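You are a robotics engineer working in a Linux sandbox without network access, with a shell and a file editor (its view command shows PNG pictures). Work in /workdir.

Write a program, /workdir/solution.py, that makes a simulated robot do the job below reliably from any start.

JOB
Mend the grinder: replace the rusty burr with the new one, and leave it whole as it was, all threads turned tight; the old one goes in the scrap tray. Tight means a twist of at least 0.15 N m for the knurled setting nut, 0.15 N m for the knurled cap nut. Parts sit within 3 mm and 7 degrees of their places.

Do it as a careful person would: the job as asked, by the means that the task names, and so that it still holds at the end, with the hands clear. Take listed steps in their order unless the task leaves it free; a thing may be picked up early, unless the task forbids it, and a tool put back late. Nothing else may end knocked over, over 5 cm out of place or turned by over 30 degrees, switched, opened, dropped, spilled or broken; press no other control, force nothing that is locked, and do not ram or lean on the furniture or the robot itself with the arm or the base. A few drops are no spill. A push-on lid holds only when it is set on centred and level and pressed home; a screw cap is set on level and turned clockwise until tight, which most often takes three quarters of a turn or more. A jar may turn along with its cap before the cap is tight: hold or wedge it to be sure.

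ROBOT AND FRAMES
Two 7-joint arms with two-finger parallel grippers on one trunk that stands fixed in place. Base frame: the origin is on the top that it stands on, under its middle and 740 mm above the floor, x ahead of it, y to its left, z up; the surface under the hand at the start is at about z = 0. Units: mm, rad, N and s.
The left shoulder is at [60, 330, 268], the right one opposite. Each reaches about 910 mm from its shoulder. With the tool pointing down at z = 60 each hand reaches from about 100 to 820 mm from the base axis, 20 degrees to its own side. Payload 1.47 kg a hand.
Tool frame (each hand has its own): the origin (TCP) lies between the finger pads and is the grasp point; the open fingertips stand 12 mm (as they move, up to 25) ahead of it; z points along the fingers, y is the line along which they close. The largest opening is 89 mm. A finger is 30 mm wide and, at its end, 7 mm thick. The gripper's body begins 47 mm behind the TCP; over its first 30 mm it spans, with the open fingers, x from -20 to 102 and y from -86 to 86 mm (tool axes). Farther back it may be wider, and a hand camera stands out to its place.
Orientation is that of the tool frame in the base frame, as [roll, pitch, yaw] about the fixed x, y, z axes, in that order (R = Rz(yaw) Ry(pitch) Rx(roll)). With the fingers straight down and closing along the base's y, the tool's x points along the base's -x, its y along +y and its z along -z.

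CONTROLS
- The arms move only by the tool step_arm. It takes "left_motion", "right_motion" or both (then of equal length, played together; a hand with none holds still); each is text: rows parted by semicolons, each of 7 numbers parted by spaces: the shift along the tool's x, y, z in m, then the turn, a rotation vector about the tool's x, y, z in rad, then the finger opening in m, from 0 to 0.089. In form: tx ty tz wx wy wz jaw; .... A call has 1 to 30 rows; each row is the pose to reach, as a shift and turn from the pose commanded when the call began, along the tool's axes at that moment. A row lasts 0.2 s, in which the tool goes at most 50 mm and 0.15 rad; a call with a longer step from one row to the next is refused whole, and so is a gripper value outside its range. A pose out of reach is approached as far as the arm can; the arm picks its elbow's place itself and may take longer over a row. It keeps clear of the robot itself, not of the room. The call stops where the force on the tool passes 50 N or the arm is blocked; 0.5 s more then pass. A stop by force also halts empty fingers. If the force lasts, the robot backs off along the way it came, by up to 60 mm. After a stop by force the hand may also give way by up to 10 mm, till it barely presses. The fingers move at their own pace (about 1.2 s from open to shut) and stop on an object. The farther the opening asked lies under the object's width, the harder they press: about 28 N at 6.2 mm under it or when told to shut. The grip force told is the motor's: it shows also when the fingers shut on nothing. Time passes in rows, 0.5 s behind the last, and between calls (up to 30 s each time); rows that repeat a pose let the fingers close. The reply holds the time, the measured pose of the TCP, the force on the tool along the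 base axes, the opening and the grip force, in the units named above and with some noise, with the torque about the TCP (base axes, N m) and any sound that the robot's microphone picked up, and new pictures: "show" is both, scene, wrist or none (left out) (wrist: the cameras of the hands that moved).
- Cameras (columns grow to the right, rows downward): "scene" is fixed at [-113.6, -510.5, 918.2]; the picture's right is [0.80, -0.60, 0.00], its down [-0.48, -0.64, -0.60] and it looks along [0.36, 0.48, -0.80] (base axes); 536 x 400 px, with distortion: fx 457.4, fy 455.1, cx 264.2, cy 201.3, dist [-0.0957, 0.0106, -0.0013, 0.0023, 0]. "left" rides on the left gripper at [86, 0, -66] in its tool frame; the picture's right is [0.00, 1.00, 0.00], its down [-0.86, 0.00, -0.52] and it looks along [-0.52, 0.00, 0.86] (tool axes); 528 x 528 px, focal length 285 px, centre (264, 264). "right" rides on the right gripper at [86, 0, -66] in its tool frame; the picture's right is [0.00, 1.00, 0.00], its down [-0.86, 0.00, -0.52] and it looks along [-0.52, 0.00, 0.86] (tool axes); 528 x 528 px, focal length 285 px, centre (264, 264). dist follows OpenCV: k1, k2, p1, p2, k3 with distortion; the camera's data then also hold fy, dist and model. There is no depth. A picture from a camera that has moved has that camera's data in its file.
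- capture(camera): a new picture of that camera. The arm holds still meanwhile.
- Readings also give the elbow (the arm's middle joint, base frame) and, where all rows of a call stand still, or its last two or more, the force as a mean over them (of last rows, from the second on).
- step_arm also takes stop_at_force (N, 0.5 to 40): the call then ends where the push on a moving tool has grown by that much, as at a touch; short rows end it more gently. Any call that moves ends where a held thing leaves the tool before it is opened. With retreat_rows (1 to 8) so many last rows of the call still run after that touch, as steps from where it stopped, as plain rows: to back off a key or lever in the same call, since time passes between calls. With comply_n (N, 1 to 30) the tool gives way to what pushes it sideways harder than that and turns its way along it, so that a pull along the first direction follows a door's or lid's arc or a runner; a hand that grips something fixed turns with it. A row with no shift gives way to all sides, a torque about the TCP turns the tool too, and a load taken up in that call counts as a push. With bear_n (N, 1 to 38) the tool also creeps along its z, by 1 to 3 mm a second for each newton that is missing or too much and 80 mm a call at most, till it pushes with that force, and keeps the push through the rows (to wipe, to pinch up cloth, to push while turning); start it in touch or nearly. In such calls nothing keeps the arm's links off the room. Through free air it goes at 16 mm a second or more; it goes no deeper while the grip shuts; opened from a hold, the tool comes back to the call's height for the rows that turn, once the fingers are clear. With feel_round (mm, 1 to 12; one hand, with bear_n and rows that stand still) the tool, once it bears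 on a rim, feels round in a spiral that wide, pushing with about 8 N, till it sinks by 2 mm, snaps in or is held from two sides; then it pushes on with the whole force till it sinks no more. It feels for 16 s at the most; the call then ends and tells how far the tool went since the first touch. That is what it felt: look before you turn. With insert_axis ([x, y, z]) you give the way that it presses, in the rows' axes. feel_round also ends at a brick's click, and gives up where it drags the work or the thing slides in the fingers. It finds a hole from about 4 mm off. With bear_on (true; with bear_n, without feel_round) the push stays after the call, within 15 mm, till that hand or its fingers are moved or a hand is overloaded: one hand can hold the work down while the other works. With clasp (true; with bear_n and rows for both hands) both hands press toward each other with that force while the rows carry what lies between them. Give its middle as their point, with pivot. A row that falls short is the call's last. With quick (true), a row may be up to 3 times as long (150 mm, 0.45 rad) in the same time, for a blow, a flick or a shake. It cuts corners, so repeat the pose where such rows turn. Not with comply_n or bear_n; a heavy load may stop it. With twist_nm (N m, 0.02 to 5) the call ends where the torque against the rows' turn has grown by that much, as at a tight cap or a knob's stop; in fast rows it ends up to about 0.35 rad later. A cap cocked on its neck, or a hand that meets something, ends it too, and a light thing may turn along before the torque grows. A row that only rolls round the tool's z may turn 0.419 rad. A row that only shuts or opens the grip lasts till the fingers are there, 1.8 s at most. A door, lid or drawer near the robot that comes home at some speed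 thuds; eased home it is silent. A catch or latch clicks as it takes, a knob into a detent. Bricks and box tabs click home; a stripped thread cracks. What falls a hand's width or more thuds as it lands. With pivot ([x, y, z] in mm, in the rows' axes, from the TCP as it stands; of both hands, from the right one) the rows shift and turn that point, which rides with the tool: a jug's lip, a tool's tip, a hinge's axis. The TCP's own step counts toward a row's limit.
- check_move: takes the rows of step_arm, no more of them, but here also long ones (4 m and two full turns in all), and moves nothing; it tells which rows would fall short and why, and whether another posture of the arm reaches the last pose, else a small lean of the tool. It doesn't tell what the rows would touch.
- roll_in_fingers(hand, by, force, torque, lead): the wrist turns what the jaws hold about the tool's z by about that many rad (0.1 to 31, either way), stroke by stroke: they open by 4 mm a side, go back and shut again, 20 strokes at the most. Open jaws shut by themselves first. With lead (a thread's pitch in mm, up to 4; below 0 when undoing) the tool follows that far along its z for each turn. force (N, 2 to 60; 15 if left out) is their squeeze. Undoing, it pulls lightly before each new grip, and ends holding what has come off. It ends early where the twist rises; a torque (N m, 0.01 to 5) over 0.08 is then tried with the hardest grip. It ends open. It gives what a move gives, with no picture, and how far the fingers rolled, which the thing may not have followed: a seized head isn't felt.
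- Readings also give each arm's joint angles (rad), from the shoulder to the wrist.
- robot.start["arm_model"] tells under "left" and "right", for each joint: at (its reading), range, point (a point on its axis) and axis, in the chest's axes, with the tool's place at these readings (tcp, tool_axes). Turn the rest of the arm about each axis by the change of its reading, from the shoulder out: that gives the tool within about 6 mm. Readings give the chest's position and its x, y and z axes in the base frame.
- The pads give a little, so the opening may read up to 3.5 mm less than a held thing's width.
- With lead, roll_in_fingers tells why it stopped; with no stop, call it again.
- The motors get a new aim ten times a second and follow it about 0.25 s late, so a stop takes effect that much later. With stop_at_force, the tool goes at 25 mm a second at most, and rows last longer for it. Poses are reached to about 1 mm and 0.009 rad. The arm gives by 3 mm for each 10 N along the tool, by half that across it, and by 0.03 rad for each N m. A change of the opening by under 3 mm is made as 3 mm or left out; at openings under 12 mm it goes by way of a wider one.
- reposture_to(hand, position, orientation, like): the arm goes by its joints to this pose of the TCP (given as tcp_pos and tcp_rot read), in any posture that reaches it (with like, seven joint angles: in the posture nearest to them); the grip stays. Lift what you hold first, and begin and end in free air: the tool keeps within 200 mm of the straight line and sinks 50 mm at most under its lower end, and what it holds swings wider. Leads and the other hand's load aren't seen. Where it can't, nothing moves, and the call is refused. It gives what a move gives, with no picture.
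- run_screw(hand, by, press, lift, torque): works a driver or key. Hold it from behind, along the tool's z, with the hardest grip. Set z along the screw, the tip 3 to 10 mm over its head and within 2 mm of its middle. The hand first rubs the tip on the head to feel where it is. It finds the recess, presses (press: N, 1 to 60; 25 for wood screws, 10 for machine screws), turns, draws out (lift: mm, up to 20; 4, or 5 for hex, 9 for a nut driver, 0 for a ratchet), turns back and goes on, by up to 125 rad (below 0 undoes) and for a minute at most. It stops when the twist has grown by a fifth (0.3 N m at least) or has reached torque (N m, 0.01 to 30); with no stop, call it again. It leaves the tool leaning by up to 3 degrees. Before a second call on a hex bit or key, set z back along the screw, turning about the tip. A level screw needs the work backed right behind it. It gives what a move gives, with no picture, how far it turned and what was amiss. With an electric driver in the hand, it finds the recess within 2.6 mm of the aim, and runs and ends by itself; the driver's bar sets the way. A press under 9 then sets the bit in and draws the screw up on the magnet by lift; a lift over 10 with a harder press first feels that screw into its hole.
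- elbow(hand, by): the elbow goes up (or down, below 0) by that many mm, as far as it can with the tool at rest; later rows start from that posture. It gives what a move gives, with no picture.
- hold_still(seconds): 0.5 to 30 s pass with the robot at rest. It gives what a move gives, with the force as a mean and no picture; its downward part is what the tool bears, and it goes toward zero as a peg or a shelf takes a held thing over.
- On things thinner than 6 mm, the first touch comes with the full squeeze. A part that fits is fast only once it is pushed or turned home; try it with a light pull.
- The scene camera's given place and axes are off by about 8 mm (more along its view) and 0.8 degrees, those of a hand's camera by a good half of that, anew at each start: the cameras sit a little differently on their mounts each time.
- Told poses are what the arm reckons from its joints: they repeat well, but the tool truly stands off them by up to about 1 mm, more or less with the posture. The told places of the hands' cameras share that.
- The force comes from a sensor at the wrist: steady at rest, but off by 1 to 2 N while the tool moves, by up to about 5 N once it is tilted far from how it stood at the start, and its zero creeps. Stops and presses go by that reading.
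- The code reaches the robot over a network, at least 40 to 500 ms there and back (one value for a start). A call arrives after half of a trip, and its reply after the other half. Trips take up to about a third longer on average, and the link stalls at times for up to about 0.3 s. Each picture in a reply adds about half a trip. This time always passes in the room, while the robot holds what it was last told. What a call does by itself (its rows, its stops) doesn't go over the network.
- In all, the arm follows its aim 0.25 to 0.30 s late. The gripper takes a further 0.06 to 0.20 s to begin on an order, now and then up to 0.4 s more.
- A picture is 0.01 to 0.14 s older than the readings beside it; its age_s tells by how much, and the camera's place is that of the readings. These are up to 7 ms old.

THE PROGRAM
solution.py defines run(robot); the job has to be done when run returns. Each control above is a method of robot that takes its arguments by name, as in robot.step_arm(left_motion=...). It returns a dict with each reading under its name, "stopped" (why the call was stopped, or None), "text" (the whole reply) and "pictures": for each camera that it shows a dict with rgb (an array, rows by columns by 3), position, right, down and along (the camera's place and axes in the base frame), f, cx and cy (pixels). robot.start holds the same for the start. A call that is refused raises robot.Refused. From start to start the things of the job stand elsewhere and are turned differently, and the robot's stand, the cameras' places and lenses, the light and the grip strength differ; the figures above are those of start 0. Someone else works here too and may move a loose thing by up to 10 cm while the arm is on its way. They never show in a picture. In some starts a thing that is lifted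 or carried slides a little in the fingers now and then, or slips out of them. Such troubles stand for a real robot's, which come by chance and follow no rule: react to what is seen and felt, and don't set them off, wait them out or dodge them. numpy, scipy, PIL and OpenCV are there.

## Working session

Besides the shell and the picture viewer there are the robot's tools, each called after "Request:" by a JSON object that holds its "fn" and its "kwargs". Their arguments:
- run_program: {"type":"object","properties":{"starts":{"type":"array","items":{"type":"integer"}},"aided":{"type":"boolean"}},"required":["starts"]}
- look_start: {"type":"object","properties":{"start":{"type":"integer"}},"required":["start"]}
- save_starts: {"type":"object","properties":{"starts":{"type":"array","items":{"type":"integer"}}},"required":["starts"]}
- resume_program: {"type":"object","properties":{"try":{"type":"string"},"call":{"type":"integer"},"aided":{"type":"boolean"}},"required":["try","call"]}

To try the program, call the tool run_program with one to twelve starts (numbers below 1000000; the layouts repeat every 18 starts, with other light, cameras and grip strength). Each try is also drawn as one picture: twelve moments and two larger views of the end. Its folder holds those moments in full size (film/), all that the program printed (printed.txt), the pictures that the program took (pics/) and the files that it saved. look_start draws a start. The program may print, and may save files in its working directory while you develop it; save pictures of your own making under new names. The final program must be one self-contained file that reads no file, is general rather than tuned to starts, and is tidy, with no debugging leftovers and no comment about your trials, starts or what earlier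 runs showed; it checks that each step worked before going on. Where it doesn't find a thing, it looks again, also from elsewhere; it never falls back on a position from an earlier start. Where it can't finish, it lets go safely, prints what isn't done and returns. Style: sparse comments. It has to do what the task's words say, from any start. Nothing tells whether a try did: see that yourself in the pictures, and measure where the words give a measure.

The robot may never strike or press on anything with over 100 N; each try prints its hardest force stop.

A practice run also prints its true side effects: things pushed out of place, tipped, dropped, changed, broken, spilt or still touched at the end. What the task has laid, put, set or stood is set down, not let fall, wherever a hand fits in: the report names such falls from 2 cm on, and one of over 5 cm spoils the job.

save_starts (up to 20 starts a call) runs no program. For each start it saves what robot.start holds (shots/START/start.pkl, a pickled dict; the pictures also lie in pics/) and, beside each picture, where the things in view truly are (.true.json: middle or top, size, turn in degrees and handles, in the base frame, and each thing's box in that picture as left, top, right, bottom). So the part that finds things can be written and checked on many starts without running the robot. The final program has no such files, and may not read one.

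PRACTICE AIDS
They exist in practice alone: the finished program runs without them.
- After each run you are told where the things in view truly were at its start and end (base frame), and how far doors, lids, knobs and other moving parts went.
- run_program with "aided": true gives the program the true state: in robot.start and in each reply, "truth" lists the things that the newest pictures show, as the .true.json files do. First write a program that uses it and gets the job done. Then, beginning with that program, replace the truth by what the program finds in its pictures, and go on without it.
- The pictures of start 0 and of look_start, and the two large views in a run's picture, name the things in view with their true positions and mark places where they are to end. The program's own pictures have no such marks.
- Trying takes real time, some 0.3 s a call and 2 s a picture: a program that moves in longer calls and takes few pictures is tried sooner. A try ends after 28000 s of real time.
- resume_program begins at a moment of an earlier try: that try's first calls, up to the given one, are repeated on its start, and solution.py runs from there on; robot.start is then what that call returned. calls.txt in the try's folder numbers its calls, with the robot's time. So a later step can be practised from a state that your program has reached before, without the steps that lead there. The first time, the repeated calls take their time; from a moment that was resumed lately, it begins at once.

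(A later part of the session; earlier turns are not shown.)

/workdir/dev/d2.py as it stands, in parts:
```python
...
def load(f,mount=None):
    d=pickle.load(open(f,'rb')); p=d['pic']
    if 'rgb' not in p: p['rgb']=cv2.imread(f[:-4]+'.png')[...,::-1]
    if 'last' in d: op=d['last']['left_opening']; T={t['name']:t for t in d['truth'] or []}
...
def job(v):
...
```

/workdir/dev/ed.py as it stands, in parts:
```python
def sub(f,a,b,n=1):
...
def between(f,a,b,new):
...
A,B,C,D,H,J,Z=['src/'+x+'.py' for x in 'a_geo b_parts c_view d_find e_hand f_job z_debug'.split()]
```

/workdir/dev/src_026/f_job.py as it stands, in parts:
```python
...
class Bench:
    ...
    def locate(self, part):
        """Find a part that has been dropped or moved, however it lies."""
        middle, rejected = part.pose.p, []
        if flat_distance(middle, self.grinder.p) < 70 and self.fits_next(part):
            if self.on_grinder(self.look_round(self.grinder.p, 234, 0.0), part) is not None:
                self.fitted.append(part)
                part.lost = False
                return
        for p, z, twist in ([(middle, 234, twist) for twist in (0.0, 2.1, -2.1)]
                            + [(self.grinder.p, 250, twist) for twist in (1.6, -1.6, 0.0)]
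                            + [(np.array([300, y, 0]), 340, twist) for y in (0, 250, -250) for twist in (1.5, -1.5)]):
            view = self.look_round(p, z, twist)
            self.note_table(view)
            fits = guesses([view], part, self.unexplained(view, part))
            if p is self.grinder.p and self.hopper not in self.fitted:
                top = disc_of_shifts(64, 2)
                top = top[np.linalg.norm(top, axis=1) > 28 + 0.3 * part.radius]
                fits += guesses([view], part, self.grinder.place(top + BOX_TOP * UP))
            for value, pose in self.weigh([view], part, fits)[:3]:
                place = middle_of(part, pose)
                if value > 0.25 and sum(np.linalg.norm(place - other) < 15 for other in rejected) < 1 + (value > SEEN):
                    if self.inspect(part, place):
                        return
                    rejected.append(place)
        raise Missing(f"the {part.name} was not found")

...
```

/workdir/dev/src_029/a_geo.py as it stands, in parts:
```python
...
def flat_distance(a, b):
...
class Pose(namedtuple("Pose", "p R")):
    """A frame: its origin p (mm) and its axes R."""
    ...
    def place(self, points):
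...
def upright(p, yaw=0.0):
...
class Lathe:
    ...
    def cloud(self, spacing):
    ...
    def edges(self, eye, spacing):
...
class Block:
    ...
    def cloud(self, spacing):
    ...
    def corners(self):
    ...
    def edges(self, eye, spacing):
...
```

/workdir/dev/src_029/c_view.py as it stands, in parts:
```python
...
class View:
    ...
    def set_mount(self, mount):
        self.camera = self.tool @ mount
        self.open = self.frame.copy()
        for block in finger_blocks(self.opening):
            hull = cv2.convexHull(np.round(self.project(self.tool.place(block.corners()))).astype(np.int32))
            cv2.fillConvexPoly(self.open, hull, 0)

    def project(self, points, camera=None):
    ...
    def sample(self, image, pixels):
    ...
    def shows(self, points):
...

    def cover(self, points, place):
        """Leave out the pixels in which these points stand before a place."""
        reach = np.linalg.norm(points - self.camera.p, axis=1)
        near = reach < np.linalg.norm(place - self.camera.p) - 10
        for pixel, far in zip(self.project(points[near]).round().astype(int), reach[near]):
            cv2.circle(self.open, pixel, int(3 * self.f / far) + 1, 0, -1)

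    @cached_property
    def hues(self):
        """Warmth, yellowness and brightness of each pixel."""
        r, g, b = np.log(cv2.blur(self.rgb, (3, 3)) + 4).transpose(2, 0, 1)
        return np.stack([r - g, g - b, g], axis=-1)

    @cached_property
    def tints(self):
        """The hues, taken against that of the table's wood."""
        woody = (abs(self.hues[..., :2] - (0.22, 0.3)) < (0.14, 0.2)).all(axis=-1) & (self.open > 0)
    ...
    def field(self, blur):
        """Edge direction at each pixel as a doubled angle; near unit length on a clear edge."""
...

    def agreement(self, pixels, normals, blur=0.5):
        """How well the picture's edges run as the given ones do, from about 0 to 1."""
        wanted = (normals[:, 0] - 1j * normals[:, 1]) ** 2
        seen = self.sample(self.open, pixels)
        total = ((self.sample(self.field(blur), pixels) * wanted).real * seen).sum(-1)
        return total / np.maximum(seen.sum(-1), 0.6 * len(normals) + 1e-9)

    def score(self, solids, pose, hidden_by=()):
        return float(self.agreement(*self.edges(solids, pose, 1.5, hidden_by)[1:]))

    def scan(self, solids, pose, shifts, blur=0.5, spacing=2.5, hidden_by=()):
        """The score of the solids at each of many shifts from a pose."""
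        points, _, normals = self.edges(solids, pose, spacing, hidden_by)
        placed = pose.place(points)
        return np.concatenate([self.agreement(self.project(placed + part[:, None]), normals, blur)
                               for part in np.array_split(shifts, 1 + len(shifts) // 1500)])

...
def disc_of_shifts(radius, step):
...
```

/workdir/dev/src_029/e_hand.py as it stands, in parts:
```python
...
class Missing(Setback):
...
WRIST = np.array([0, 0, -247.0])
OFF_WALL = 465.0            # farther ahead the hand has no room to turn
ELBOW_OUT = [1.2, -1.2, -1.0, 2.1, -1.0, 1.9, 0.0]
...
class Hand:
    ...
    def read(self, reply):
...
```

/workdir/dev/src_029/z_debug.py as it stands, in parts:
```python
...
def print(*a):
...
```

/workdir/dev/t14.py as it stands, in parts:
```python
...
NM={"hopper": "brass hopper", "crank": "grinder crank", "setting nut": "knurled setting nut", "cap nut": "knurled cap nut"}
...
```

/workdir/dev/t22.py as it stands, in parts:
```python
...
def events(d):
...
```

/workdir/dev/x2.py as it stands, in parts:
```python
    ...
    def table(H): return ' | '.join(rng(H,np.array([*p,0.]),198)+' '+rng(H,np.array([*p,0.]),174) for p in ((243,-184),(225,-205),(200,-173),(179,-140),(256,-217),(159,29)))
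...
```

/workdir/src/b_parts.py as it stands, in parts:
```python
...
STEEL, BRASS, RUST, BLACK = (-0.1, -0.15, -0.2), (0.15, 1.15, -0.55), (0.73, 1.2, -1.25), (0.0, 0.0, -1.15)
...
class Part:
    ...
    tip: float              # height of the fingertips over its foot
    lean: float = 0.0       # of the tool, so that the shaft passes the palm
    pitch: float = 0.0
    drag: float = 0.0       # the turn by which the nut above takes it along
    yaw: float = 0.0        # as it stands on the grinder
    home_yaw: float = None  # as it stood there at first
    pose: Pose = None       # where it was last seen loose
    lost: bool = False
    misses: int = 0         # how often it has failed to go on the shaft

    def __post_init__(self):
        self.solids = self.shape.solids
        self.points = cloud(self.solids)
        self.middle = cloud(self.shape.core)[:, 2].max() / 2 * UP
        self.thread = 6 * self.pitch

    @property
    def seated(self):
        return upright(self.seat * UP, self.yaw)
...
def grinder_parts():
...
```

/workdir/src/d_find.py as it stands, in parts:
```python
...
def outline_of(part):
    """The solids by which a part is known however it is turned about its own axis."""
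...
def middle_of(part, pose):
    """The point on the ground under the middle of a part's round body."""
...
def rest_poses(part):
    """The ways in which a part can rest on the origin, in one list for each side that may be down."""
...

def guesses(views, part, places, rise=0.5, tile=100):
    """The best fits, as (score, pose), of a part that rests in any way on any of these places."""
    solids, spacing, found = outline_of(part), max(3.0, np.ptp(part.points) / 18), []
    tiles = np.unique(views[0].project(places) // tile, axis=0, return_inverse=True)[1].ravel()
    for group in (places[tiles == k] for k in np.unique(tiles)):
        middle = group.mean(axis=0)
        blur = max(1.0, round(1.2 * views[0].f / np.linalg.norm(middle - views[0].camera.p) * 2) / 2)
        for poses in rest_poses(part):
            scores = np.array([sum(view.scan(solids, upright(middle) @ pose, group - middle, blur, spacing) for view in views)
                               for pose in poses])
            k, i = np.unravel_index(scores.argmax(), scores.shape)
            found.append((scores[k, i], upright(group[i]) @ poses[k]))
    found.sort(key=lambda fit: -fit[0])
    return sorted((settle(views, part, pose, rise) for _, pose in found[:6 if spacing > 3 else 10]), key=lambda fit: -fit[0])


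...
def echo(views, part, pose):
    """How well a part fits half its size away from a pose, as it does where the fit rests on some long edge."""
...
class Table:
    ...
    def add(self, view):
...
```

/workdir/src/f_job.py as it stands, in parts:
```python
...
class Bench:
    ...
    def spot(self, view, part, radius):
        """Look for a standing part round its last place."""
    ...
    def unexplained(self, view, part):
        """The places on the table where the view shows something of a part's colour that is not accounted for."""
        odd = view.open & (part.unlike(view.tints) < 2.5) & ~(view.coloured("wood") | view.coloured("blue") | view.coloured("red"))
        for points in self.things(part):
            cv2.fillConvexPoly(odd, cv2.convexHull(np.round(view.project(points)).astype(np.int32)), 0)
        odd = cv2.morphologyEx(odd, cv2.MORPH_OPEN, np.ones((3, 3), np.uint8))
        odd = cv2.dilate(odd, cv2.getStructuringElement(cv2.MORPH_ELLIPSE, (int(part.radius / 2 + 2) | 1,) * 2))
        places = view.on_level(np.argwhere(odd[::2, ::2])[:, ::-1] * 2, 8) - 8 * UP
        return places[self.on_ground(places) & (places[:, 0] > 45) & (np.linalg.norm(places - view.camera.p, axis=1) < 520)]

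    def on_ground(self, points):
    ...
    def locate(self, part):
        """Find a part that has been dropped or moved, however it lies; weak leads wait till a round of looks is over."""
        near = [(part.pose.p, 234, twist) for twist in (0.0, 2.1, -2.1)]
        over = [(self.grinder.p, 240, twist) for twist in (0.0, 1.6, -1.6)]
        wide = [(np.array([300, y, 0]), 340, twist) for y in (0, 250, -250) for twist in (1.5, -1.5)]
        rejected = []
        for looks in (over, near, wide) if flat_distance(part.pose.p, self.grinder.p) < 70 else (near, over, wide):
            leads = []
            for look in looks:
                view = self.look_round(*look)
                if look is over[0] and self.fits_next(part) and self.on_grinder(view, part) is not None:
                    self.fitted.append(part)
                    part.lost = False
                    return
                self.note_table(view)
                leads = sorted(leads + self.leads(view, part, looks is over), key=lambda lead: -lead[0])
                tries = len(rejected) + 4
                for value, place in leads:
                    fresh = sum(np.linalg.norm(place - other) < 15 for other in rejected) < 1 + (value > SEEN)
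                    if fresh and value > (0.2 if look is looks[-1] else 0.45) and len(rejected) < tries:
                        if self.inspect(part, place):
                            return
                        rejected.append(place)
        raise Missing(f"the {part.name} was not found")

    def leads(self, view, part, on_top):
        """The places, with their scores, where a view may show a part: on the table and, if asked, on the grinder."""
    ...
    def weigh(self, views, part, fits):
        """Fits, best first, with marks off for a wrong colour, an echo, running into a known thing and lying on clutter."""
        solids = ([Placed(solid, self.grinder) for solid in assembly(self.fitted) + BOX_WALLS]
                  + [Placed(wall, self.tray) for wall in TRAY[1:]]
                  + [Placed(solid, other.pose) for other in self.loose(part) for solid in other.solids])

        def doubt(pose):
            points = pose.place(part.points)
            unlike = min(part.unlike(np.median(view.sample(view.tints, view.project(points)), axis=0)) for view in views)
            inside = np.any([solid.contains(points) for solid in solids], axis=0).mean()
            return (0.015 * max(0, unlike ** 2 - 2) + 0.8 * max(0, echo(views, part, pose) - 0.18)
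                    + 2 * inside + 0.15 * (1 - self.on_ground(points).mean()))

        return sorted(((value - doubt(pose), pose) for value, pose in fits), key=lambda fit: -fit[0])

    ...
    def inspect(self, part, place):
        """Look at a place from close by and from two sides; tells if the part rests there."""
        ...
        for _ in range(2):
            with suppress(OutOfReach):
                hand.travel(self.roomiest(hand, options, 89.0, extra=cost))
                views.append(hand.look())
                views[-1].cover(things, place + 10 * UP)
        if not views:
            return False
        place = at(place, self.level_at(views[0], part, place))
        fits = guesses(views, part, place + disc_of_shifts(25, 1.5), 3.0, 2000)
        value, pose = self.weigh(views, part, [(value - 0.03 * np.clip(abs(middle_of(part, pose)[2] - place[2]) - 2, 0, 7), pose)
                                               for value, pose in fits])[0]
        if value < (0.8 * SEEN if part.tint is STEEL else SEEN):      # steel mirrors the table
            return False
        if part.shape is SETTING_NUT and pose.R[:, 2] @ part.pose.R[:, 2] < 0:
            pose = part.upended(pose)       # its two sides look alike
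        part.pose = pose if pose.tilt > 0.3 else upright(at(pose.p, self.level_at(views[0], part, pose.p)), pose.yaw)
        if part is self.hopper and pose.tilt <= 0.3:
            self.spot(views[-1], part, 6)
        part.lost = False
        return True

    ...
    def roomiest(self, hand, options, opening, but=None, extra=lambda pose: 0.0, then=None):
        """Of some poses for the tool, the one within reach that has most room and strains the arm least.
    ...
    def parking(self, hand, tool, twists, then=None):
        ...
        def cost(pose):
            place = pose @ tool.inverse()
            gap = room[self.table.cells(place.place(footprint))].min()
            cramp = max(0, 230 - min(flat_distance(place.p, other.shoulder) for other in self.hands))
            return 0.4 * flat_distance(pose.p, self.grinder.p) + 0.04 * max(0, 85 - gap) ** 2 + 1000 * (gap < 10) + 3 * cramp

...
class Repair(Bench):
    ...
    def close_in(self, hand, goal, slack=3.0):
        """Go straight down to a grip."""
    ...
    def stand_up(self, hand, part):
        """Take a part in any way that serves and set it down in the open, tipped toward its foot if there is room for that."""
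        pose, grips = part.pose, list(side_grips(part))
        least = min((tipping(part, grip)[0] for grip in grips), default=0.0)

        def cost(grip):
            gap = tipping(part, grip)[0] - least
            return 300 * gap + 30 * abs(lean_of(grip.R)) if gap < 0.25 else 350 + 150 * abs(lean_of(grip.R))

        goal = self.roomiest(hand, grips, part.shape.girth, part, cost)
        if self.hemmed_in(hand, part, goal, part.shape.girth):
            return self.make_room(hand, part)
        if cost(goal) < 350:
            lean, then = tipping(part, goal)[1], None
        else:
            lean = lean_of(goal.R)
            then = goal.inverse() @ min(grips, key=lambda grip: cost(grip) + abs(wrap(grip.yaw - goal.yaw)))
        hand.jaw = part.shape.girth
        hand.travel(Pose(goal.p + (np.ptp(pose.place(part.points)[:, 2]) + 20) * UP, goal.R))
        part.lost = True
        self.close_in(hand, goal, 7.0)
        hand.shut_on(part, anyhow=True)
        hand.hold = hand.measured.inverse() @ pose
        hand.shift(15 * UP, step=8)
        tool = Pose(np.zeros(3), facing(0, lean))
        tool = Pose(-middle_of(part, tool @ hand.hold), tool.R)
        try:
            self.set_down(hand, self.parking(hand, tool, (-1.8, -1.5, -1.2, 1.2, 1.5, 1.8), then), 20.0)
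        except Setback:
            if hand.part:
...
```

View /workdir/runs/030_start50/film.png

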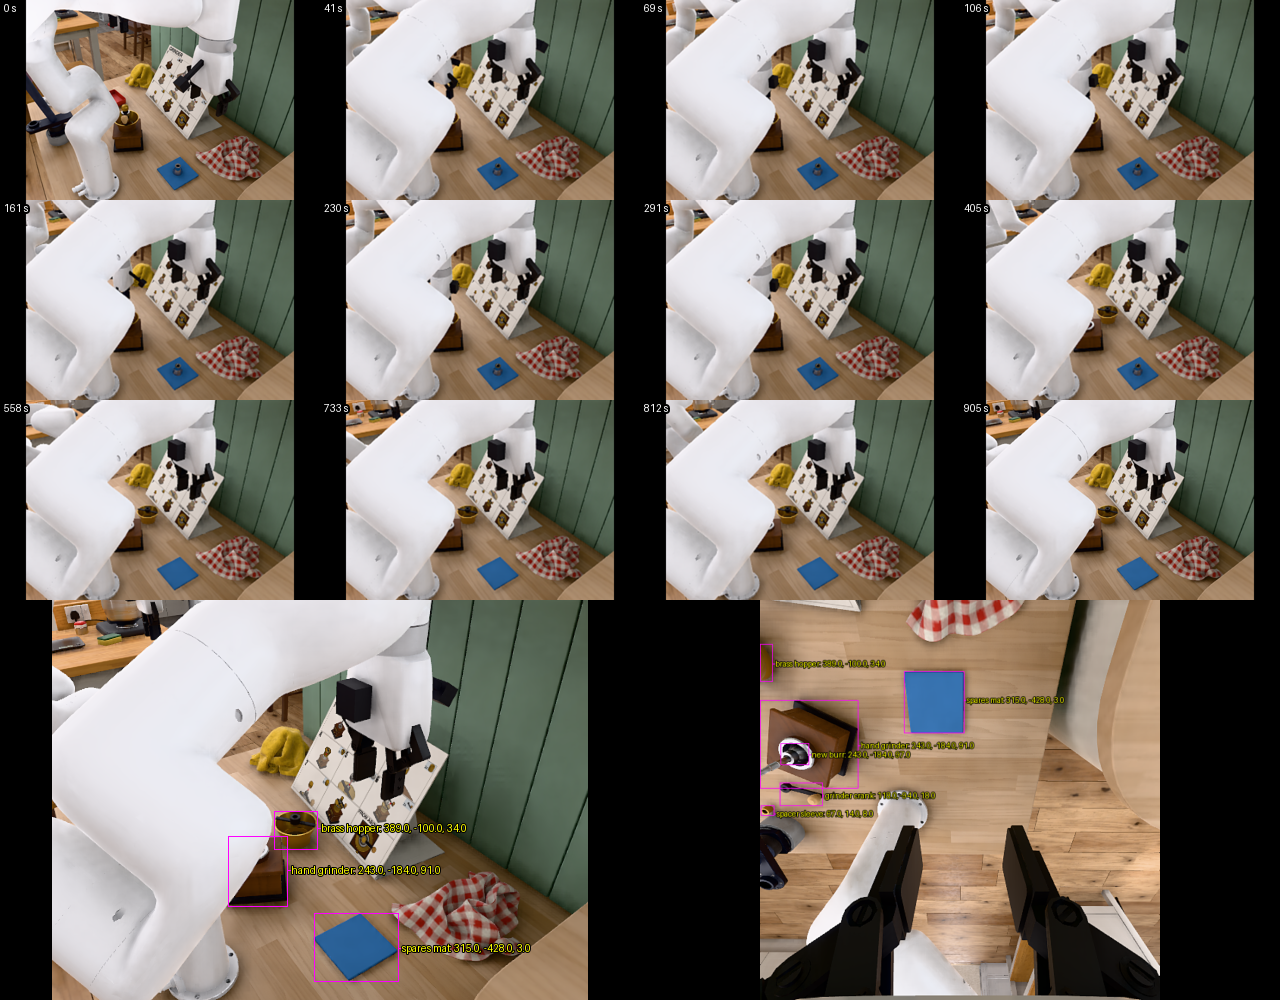

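```bash
cd /workdir; python3 - <<'E'
import cv2,numpy as np
ims=[cv2.imread('runs/030_start50/%s.png'%n) for n in ('035_l','036_l','037_l','039_r','040_r','041_r')]
ims=[np.clip(255*(i/255*170/np.percentile(i,80))**0.8,0,255).astype(np.uint8) for i in ims]
cv2.imwrite('v/a.png',np.vstack([np.hstack(ims[:3]),np.hstack(ims[3:])]))
E
awk '$1>=735 && $1<=746' runs/030_start50/log.txt | cut -c1-200
```

```text
 735  781.8 check right hand would fall short: row 17 (row 17: the arm would meet the robot's body; short by 59.0 mm and 0.0 rad; no clear posture r
 736  781.8 check right hand would fall short: row 17 (row 17: the arm would meet the robot's body; short by 73.0 mm and 0.0 rad; no clear posture r
 736  781.8 !! the right hand does not reach there
 736  781.8 == back_off 
 737  791.6    mv r 1 [0. 0. 0.] 0.00 -> [290.1, -479.9, 399.8] q[-0.10 -0.68 -0.28 2.10 -0.18 1.70 -0.35] F [-0.3 -0.1  0.1] Tz -0.01 o 44.8 
 737  791.6 == put_on spacer sleeve
 738  792.8 elbow right [-0.377, -0.649, -0.124, 2.107, -0.072, 1.682, -0.483] 
 739  793.9    mv r 2 [-0.  -0.1 -0.4] -0.00 -> [289.9, -480.0, 400.6] q[-0.38 -0.65 -0.12 2.11 -0.08 1.68 -0.48] F [-0.1 -0.2  0.2] Tz -0.01 o 44.8 
 740  796.2 reposture_to right [0.899, -1.087, -0.625, 2.039, -0.609, 2.019, 0.284] 
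 741  797.9 elbow left [-0.101, -0.682, -0.281, 2.103, -0.178, 1.705, -0.347] 
 741  797.9 == pick_up spacer sleeve
 742  797.9 check left hand would fall short: row 16 (row 16: the arm would meet the robot's body; short by 43.0 mm and 0.0 rad; no clear posture re
 743  797.9 check left hand would fall short: row 16 (row 16: the arm would meet the robot's body; short by 40.0 mm and 0.0 rad; another posture of 
 744  797.9 check left hand would fall short: row 16 (row 16: the arm would meet the robot's body; short by 35.0 mm and 0.0 rad; another posture of 
 745  797.9 roomiest left n126 [70.8 14.8 31. ] tw 1.7 lean 0.6
 745  797.9 best_grip left spacer sleeve tw 1.8 lean 0.60 crowd 38
 746  803.5    mv l 20 [-217.1  465.1  164.7] -0.19 -> [72.2, 14.7, 235.3] q[0.15 -0.70 0.79 2.48 0.92 1.67 0.78] F [ 0.1 -1.1  0. ] Tz -0.09 o 38.4 
```

View /workdir/v/a.png

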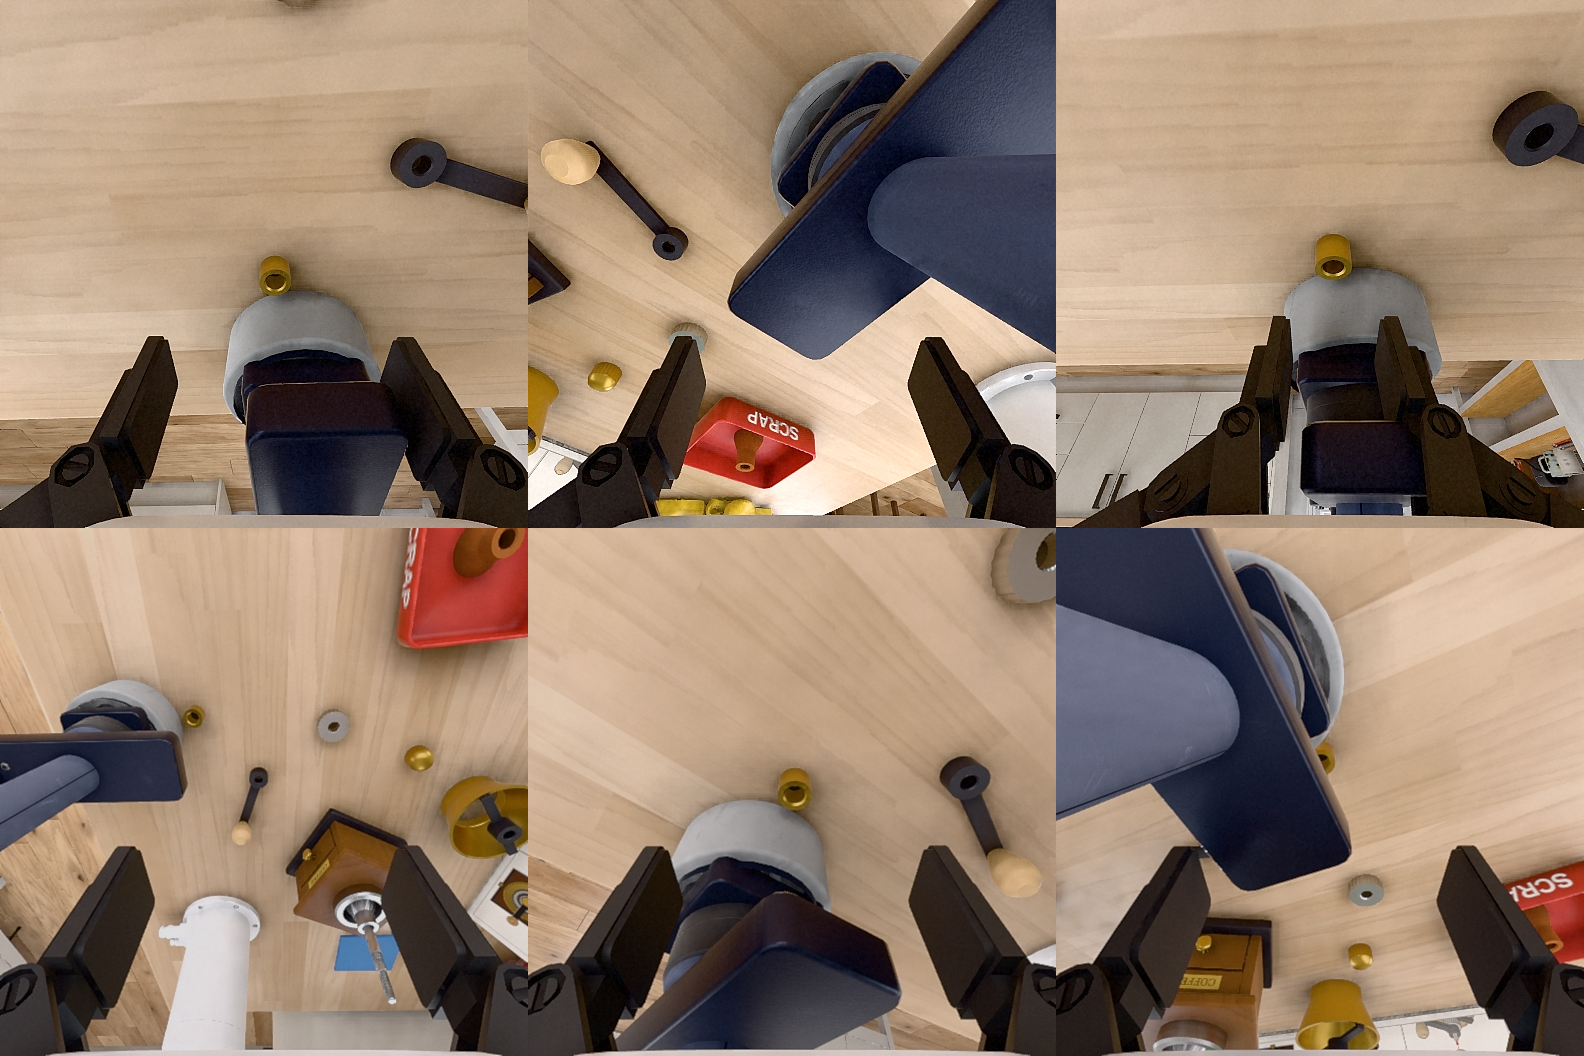

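```bash
cd /workdir; cat > dev/t35.py <<'E'
exec(open('dev/t14.py').read().split("if __name__")[0])
def novelty(view, part, pose, th=(0.1,0.12,0.3)):
    pixels = view.project(pose.place(part.points))
    inside = np.zeros(view.open.shape, np.uint8)
    for solid in part.solids:
        cv2.fillConvexPoly(inside, cv2.convexHull(np.round(view.project(pose.place(cloud([solid])))).astype(np.int32)), 1)
    grown = [cv2.dilate(inside, np.ones((n, n), np.uint8)) for n in (7, 11)]
    ring = view.hues[(grown[1] - grown[0]) & view.open > 0] / th
    own = view.hues[cv2.erode(inside, np.ones((3, 3), np.uint8)) & view.open > 0] / th
    if not len(own) or not len(ring): return 0
    own=own[::1+len(own)//300]; ring=ring[::1+len(ring)//300]
    d=np.linalg.norm(own[:, None] - ring, axis=2)
    return (np.percentile(d,3,axis=1) > 1).mean()
if __name__=='__main__':
    R=pickle.load(open('dev/fits0.pkl','rb'))+pickle.load(open('dev/fits1.pkl','rb'))
    P={p.name:p for p in grinder_parts()}; P['new burr']=P['rusty burr']; C={}
    for r in R:
        vs=[C.get(f) or C.setdefault(f,load(f)) for f in r['f']]
        if len(C)>20: C={}
        r['nov']=np.mean([novelty(v,P[r['name']],Pose(*r['pose'])) for v in vs]); r['v2']=r['val']-0.8*max(0,r['ech'][0]-0.18)*0
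    pickle.dump(R,open('dev/fitsn.pkl','wb'))
    for kind in 'LI':
      for n in sorted({r['name'] for r in R}):
        S=[r for r in R if r['kind']==kind and r['name']==n]
        T=sorted([r for r in S if r['d']<7],key=lambda r:r['nov']); F=sorted([r for r in S if r['d']>25],key=lambda r:-r['val'])
        f=lambda r:'%d/%d'%(100*r['val'],100*r['nov'])
        print(kind,n,len(T),'T',*map(f,T[:14])); print('     ',len(F),'F',*map(f,F[:18]))
    v=load('runs/030_start53/041_r.pkl'); part=job(v).new_burr
    f=guesses([v],part,np.array([94,-405,0.])+disc_of_shifts(10,1.5),3.0,2000); print(f[0][0],novelty(v,part,f[0][1]))
    for n in ('035_r','037_r','038_r'):
        v=load('runs/030_start53/%s.pkl'%n); f=guesses([v],part,np.array([260,-395,3.])+disc_of_shifts(6,1.5),3.0,2000); print(f[0][0],novelty(v,part,f[0][1]))
E
python3 dev/t35.py
```

```text
L cap nut 62 T 47/60 48/81 55/86 63/88 64/91 60/91 53/92 60/92 63/94 46/94 69/95 67/96 66/96 77/97
      33 F 68/94 66/31 65/93 65/99 64/96 63/97 55/80 53/84 50/79 50/7 50/2 49/34 47/97 45/33 44/65 38/30 36/27 33/31
L new burr 26 T 48/27 81/37 36/38 50/39 64/40 59/41 56/42 56/42 57/42 57/42 32/44 75/51 51/57 51/60
      58 F 63/55 57/58 49/0 49/0 46/4 45/0 44/13 43/0 43/0 42/6 41/0 40/20 40/29 39/3 39/13 39/0 38/5 36/0
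L rusty burr 9 T 26/77 27/87 30/88 32/90 72/96 56/97 33/98 69/99 82/100
      2 F 23/56 4/75
L setting nut 30 T 43/13 45/18 33/55 45/64 30/65 36/67 43/68 50/75 47/75 54/77 69/78 44/80 48/87 71/88
      299 F 86/13 86/16 82/100 78/2 75/8 75/80 73/50 71/0 71/0 70/21 69/18 69/21 69/20 69/0 68/0 68/21 68/0 67/0
L spacer sleeve 80 T 19/46 51/51 36/55 37/57 39/65 50/68 45/71 42/72 40/73 41/76 36/77 41/77 46/80 42/80
      58 F 47/0 37/12 36/10 31/21 30/28 27/39 27/7 27/36 26/2 26/65 26/60 23/0 23/27 22/4 22/6 22/98 18/20 18/21
I cap nut 18 T 56/88 59/93 67/93 81/99 79/99 88/100 91/100 75/100 74/100 90/100 89/100 90/100 71/100 91/100
      4 F 48/81 10/0 3/0 -2/0
I new burr 16 T 47/34 52/35 62/39 63/41 82/46 43/57 54/59 66/61 58/61 69/62 71/62 42/62 51/63 45/67
      27 F 24/6 22/14 17/24 16/32 16/46 12/10 11/12 10/37 9/23 8/13 7/42 6/61 0/62 -5/36 -6/38 -9/58 -19/75 -19/71
I rusty burr 4 T 64/97 78/99 83/99 81/100
      0 F
I setting nut 17 T 47/47 4/47 37/56 40/56 37/56 37/56 40/57 37/59 44/64 48/66 65/67 58/75 68/86 69/87
      118 F 70/88 55/0 39/84 36/0 35/0 32/8 31/0 31/2 31/0 30/0 29/20 29/20 28/4 27/5 27/1 27/4 27/0 26/2
I spacer sleeve 6 T 15/58 74/99 74/100 77/100 73/100 74/100
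      68 F 30/17 25/8 24/0 23/4 22/39 21/9 18/10 17/8 17/49 17/4 17/11 17/18 15/34 14/0 14/5 12/19 11/14 11/1
0.5740541462373607 0.08394160583941605
0.4555073779174521 0.9399293286219081
0.5005540188625828 0.8831168831168831
0.4817041954472471 0.9459459459459459
```

```bash
cd /workdir; cat > dev/t36.py <<'E'
exec(open('dev/t22.py').read().split("def one")[0])
exec("def novelty"+open('dev/t35.py').read().split("def novelty")[1].split("if __name__")[0])
def coarse(view,part,places,tile=100):
    solids, spacing, found = outline_of(part), max(3.0, np.ptp(part.points) / 18), [[],[]]
    tiles = np.unique(view.project(places) // tile, axis=0, return_inverse=True)[1].ravel()
    for group in (places[tiles == k] for k in np.unique(tiles)):
        middle = group.mean(axis=0)
        blur = max(1.0, round(1.2 * view.f / np.linalg.norm(middle - view.camera.p) * 2) / 2)
        for poses in rest_poses(part):
            S=[[],[]]
            for pose in poses:
                P=upright(middle)@pose; points,_,normals=view.edges(solids,P,spacing); px=view.project(P.place(points)+(group-middle)[:,None])
                wanted=(normals[:,0]-1j*normals[:,1])**2; seen=view.sample(view.open,px); F=view.sample(view.field(blur),px)*seen; den=np.maximum(seen.sum(-1),0.6*len(normals)+1e-9)
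                a=(F*wanted).real.sum(-1)/den; S[0].append(a)
                # penalise by the uniform part
                S[1].append(a-np.abs(F.sum(-1))/den*0.5)
            for j in range(2):
                scores=np.array(S[j]); k,i=np.unravel_index(scores.argmax(),scores.shape); found[j].append((scores[k,i],upright(group[i])@poses[k]))
    return [sorted(f,key=lambda x:-x[0]) for f in found]
k=int(sys.argv[1]); t0=time.time()
jobs=[('runs/030_start53/%s.pkl'%n,'new burr',np.array([260,-395,19.])) for n in ('035_r','036_r','037_r')]
for d in sorted(glob.glob('runs/02[4-8]_start*')):
    try: E=events(d)
    except Exception: continue
    cnt={}
    for e in E:
        if e['kind']!='L' or e['name'] not in ('new burr','setting nut','spacer sleeve'): continue
        t=pickle.load(open(e['looks'][0],'rb'))['truth'].get(NM.get(e['name'],e['name']))
        if t and t['centre'][2]<40:
            cnt[e['loc']]=cnt.get(e['loc'],0)+1
            if cnt[e['loc']]<3: jobs.append((e['looks'][0],e['name'],np.array(t['centre'])))
print(len(jobs))
for f,name,c in jobs[k::2]:
    try:
        v=load(f); Jb=job(v); part=Jb.P[name]; Jb.table.add(v)
        if not v.shows(c): continue
        pl=Jb.unexplained(v,part); out=[]
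        for fo in coarse(v,part,pl):
            r=[i for i,(s,p) in enumerate(fo) if flat_distance(middle_of(part,p),c)<8]; out.append(r[0] if r else None)
        print(f[5:],name,len(pl),'cand%d'%(np.linalg.norm(pl[:,:2]-c[:2],axis=1)<6).any(),out,flush=True)
    except Exception as x: print(f,repr(x)[:60])
    if time.time()-t0>400: break
E
(python3 dev/t36.py 0 > /tmp/o0 2>&1 &  python3 dev/t36.py 1 > /tmp/o1 2>&1; wait); cat /tmp/o0 /tmp/o1 | sort -k2,2 | sed 's/.pkl//'
```

```text
75
75
025_start1/028_l new burr 2730 cand1 [8, None]
025_start1/029_l new burr 2450 cand1 [None, 0]
025_start10/028_l new burr 2382 cand1 [0, 0]
025_start10/029_l new burr 2015 cand1 [0, 0]
025_start13/028_l new burr 2567 cand1 [0, 0]
025_start13/031_r new burr 1830 cand1 [3, None]
025_start13/032_r new burr 2091 cand0 [None, None]
025_start13/037_r new burr 2464 cand1 [0, 0]
025_start13/040_r new burr 2546 cand1 [0, 0]
025_start13/043_r new burr 2124 cand1 [1, 0]
025_start16/031_l new burr 3589 cand0 [None, None]
025_start16/032_l new burr 3455 cand1 [16, 2]
025_start16/044_l new burr 3037 cand1 [1, 0]
025_start16/047_l new burr 2574 cand1 [0, 0]
025_start17/031_l new burr 3699 cand1 [2, 0]
025_start17/032_r new burr 2397 cand1 [24, 6]
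025_start17/038_l new burr 2966 cand1 [1, None]
025_start17/043_l new burr 3135 cand1 [11, 11]
025_start17/046_l new burr 2816 cand1 [1, 0]
025_start17/051_l new burr 3497 cand1 [1, 0]
025_start3/035_l new burr 2089 cand1 [1, 0]
025_start3/036_l new burr 1996 cand1 [0, 0]
025_start3/039_l new burr 1262 cand1 [0, 0]
025_start8/031_l new burr 2766 cand0 [None, None]
025_start8/032_l new burr 2605 cand0 [None, None]
026_start0/035_r new burr 2932 cand1 [0, 0]
026_start2/039_r new burr 3292 cand1 [0, 0]
030_start53/035_r new burr 5862 cand1 [None, 0]
030_start53/036_r new burr 5942 cand1 [None, 1]
030_start53/037_r new burr 6184 cand1 [None, 0]
025_start17/117_r setting nut 4140 cand1 [4, 0]
025_start17/122_r setting nut 3553 cand1 [3, 3]
026_start1/200_l setting nut 1777 cand1 [0, 0]
026_start2/018_l setting nut 1004 cand1 [0, 0]
026_start2/056_l setting nut 1315 cand0 [None, None]
026_start2/057_l setting nut 1319 cand0 [None, None]
026_start2/062_l setting nut 1615 cand1 [0, 0]
026_start5/059_l setting nut 2471 cand1 [5, 0]
026_start5/062_l setting nut 2122 cand1 [3, 0]
026_start5/075_l setting nut 2821 cand1 [0, 0]
028_start12/048_l setting nut 2549 cand1 [3, 0]
028_start12/054_l setting nut 2900 cand1 [9, 2]
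028_start12/098_l setting nut 2204 cand1 [1, 1]
028_start12/101_l setting nut 3030 cand1 [5, 2]
028_start3/093_l setting nut 1649 cand1 [2, 1]
028_start3/094_l setting nut 1563 cand1 [5, 2]
028_start6/042_l setting nut 1684 cand1 [8, 1]
028_start6/043_l setting nut 1319 cand1 [0, 0]
028_start6/047_l setting nut 1597 cand1 [1, 0]
028_start6/048_l setting nut 1726 cand1 [1, 0]
028_start6/052_l setting nut 1776 cand1 [0, 0]
028_start6/059_l setting nut 1760 cand1 [0, 0]
028_start6/070_r setting nut 2444 cand1 [0, 0]
028_start6/071_r setting nut 2936 cand1 [0, 0]
025_start13/050_l spacer sleeve 807 cand1 [0, 0]
025_start13/051_l spacer sleeve 812 cand1 [0, 0]
025_start13/080_l spacer sleeve 857 cand1 [0, 0]
025_start13/081_l spacer sleeve 929 cand1 [0, 0]
025_start13/102_l spacer sleeve 902 cand1 [0, 0]
025_start13/103_l spacer sleeve 982 cand1 [0, 0]
025_start13/131_r spacer sleeve 319 cand1 [0, 0]
025_start13/132_r spacer sleeve 337 cand1 [0, 0]
025_start16/054_l spacer sleeve 1319 cand0 [None, None]
025_start16/055_l spacer sleeve 1341 cand0 [None, None]
025_start16/061_r spacer sleeve 0 cand0 [None, None]
025_start16/062_r spacer sleeve 0 cand0 [None, None]
025_start3/046_l spacer sleeve 608 cand1 [1, 0]
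025_start3/047_l spacer sleeve 606 cand1 [1, 1]
026_start0/042_l spacer sleeve 1124 cand1 [0, 0]
026_start1/169_l spacer sleeve 1068 cand1 [0, 0]
026_start1/170_l spacer sleeve 867 cand1 [0, 0]
026_start1/173_l spacer sleeve 739 cand1 [0, 0]
026_start5/029_l spacer sleeve 1171 cand1 [0, 0]
026_start5/033_l spacer sleeve 848 cand1 [0, 0]
```

```bash
cd /workdir; python3 - <<'E'
exec(open('dev/ed.py').read())
between(C,"    def agreement(","    def score(",'''    def agreement(self, pixels, normals, blur=0.5, grain=0.0):
        """How well the picture's edges run as the given ones do, from about 0 to 1; grain marks it down where all run alike."""
        wanted = (normals[:, 0] - 1j * normals[:, 1]) ** 2
        seen = self.sample(self.open, pixels)
        field = self.sample(self.field(blur), pixels) * seen
        total = (field * wanted).real.sum(-1) - grain * abs(field.sum(-1))
        return total / np.maximum(seen.sum(-1), 0.6 * len(normals) + 1e-9)

''')
sub(C,"spacing=2.5, hidden_by=()):\n        \"\"\"The score","spacing=2.5, hidden_by=(), grain=0.0):\n        \"\"\"The score")
sub(C,"normals, blur)\n                               for part in","normals, blur, grain)\n                               for part in")
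sub(C,"    @cached_property\n    def hues(",'''    def silhouette(self, points):
        hull = cv2.convexHull(np.round(self.project(points)).astype(np.int32))
        return cv2.fillConvexPoly(np.zeros_like(self.frame), hull, 1)

    def novelty(self, points):
        """The share of the pixels over these points whose hue is not found round them."""
        shape = self.silhouette(points)
        near, far = (cv2.dilate(shape, np.ones((n, n), np.uint8)) for n in (7, 11))
        inside, around = (self.hues[mask & self.open > 0] / (0.1, 0.12, 0.3)
                          for mask in (cv2.erode(shape, np.ones((3, 3), np.uint8)), far - near))
        if not len(inside) or not len(around):
            return 0.0
        gaps = np.linalg.norm(inside[::1 + len(inside) // 300, None] - around[::1 + len(around) // 300], axis=2)
        return (np.percentile(gaps, 5, axis=1) > 1).mean()

    @cached_property
    def hues(''')
sub(C,'''            hull = cv2.convexHull(np.round(self.project(self.tool.place(block.corners()))).astype(np.int32))
            cv2.fillConvexPoly(self.open, hull, 0)
''','''            self.open &= 1 - self.silhouette(self.tool.place(block.corners()))
''')
sub(J,"            cv2.fillConvexPoly(odd, cv2.convexHull(np.round(view.project(points)).astype(np.int32)), 0)\n","            odd &= 1 - view.silhouette(points)\n")
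between(D,"def guesses(","    solids, spacing, found",'''def guesses(views, part, places, close=False):
    """The best fits, as (score, pose), of a part that rests in any way on any of these places."""
    rise, tile, grain = (3.0, 2000, 0.0) if close else (0.5, 100, 0.5)
''')
sub(D,'''            scores = np.array([sum(view.scan(solids, upright(middle) @ pose, group - middle, blur, spacing) for view in views)
                               for pose in poses])''','''            scores = np.array([sum(view.scan(solids, upright(middle) @ pose, group - middle, blur, spacing, grain=grain)
                                   for view in views) for pose in poses])''')
sub(J,"disc_of_shifts(25, 1.5), 3.0, 2000)","disc_of_shifts(25, 1.5), close=True)")
sub(J,'''            return (0.015 * max(0, unlike ** 2 - 2) + 0.8 * max(0, echo(views, part, pose) - 0.18)
''','''            novelty = np.mean([view.novelty(points) for view in views]) if part.tint is STEEL else 1.0
            return (0.015 * max(0, unlike ** 2 - 2) + 0.8 * max(0, echo(views, part, pose) - 0.18) + 0.8 * max(0, 0.33 - novelty)
''')
sub(J,'''        """Fits, best first, with marks off for a wrong colour, an echo, running into a known thing and lying on clutter."""''','''        """Fits, best first, with marks off for a wrong or common colour, an echo, and running into known things or clutter."""''')
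sub(J,'''        return places[self.on_ground(places) & (places[:, 0] > 45) & (np.linalg.norm(places - view.camera.p, axis=1) < 520)]
''','''        in_range = (places[:, 0] > 45) & (np.linalg.norm(places - view.camera.p, axis=1) < 520)
        off_arms = np.linalg.norm(abs(places[:, :2]) - abs(self.hand.shoulder[:2]), axis=1) > 80
        return places[self.on_ground(places) & in_range & off_arms]
''')
# decoys
sub(B,"    misses: int = 0         # how often it has failed to go on the shaft\n","    misses: int = 0         # how often it has failed to go on the shaft\n    finds: tuple = ()       # the places where a search has found it\n")
sub(J,"        rejected = []\n        for looks in","        doubtful = [p for p in part.finds if sum(np.linalg.norm(p - q) < 8 for q in part.finds) > 2]\n        rejected = list(doubtful)\n        for looks in")
sub(J,'''        raise Missing(f"the {part.name} was not found")''','''        if not (doubtful and self.inspect(part, doubtful[-1])):
            raise Missing(f"the {part.name} was not found")''')
sub(J,'''        """Find a part that has been dropped or moved, however it lies; weak leads wait till a round of looks is over."""''','''        """Find a part that has been dropped or moved, however it lies.

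        Weak leads wait till a round of looks is over; a place from which it could not be taken comes last.
        """''')
sub(J,'''            self.spot(views[-1], part, 6)
        part.lost = False
''','''            self.spot(views[-1], part, 6)
        part.lost, part.finds = False, (*part.finds, middle_of(part, part.pose))
''')
sub(J,'''        goal = self.roomiest(hand, grips, part.shape.girth, part, cost)
''','''        part.lost = True
        goal = self.roomiest(hand, grips, part.shape.girth, part, cost)
''')
sub(J,'''UP, goal.R))
        part.lost = True
        self.close_in(hand, goal, 7.0)''','''UP, goal.R))
        self.close_in(hand, goal, 7.0)''')
sub(J,"            cramp = max(0, 230 - min(flat_distance(place.p, other.shoulder) for other in self.hands))\n","            cramp = max(0, 200 - flat_distance(place.p, POST), *(230 - flat_distance(place.p, h.shoulder) for h in self.hands))\n")
sub(H,"OFF_WALL = 465.0 ","POST = (0.0, 0.0)           # a camera's stand between the arms\nOFF_WALL = 465.0 ")
E
grep -n "def make_room" -A7 src/f_job.py; grep -n "def use_hand" -A20 src/f_job.py | head -5
cat > dev/t37.py <<'E'
exec(open('dev/t14.py').read().split("if __name__")[0])
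R='runs/030_start53/'
for n in ('035_r','036_r','037_r','041_r'):
    v=load(R+n+'.pkl'); J=job(v); t=time.time()
    print(n,[(round(float(a),2),b.round()) for a,b in J.leads(v,J.new_burr,False)],'%.1f'%(time.time()-t))
v=load('runs/029_start56/043_l.pkl'); J=job(v); print([(round(float(a),2),b.round()) for a,b in J.leads(v,J.crank,False)])
E
python3 dev/t37.py
```

```text
554:    def make_room(self, hand, part):
555-        if self.hopper in self.loose(part) and flat_distance(self.hopper.pose.p, middle_of(part, part.pose)) < 105:
556-            self.move_aside(self.hopper)
557-            part.lost = True
558-        else:
559-            self.push(hand, part, middle_of(part, part.pose), np.arange(0, 2 * PI, PI / 18), 0, 75)
560-
561-    def move_aside(self, part):
20:    def use_hand(self, *places):
21-        """The hand that best reaches the grinder and these places, with the other one out of its way."""
22-        wrists = np.array([at(self.grinder.p, 480)] + [at(p, 280) for p in places])
23-
24-        def cost(hand):
035_r [(0.35, array([ 340., -394.,   -0.])), (0.34, array([ 258., -399.,   -1.])), (0.14, array([ 108., -197.,   -1.]))] 6.6
036_r [(0.36, array([ 255., -395.,    0.])), (0.27, array([ 327., -440.,   -0.])), (0.19, array([ 324., -431.,   -0.]))] 6.4
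037_r [(0.5, array([ 261., -394.,   -0.])), (0.29, array([ 328., -413.,   -1.])), (0.23, array([ 396., -325.,    0.]))] 6.8
041_r [(0.46, array([ 263., -394.,   -0.])), (0.27, array([ 330., -418.,   -0.])), (0.25, array([ 330., -407.,   -1.]))] 5.7
[(0.75, array([ 338., -240.,   -1.])), (0.35, array([ 334., -225.,   -0.])), (0.22, array([ 450., -286.,   -0.]))]
```

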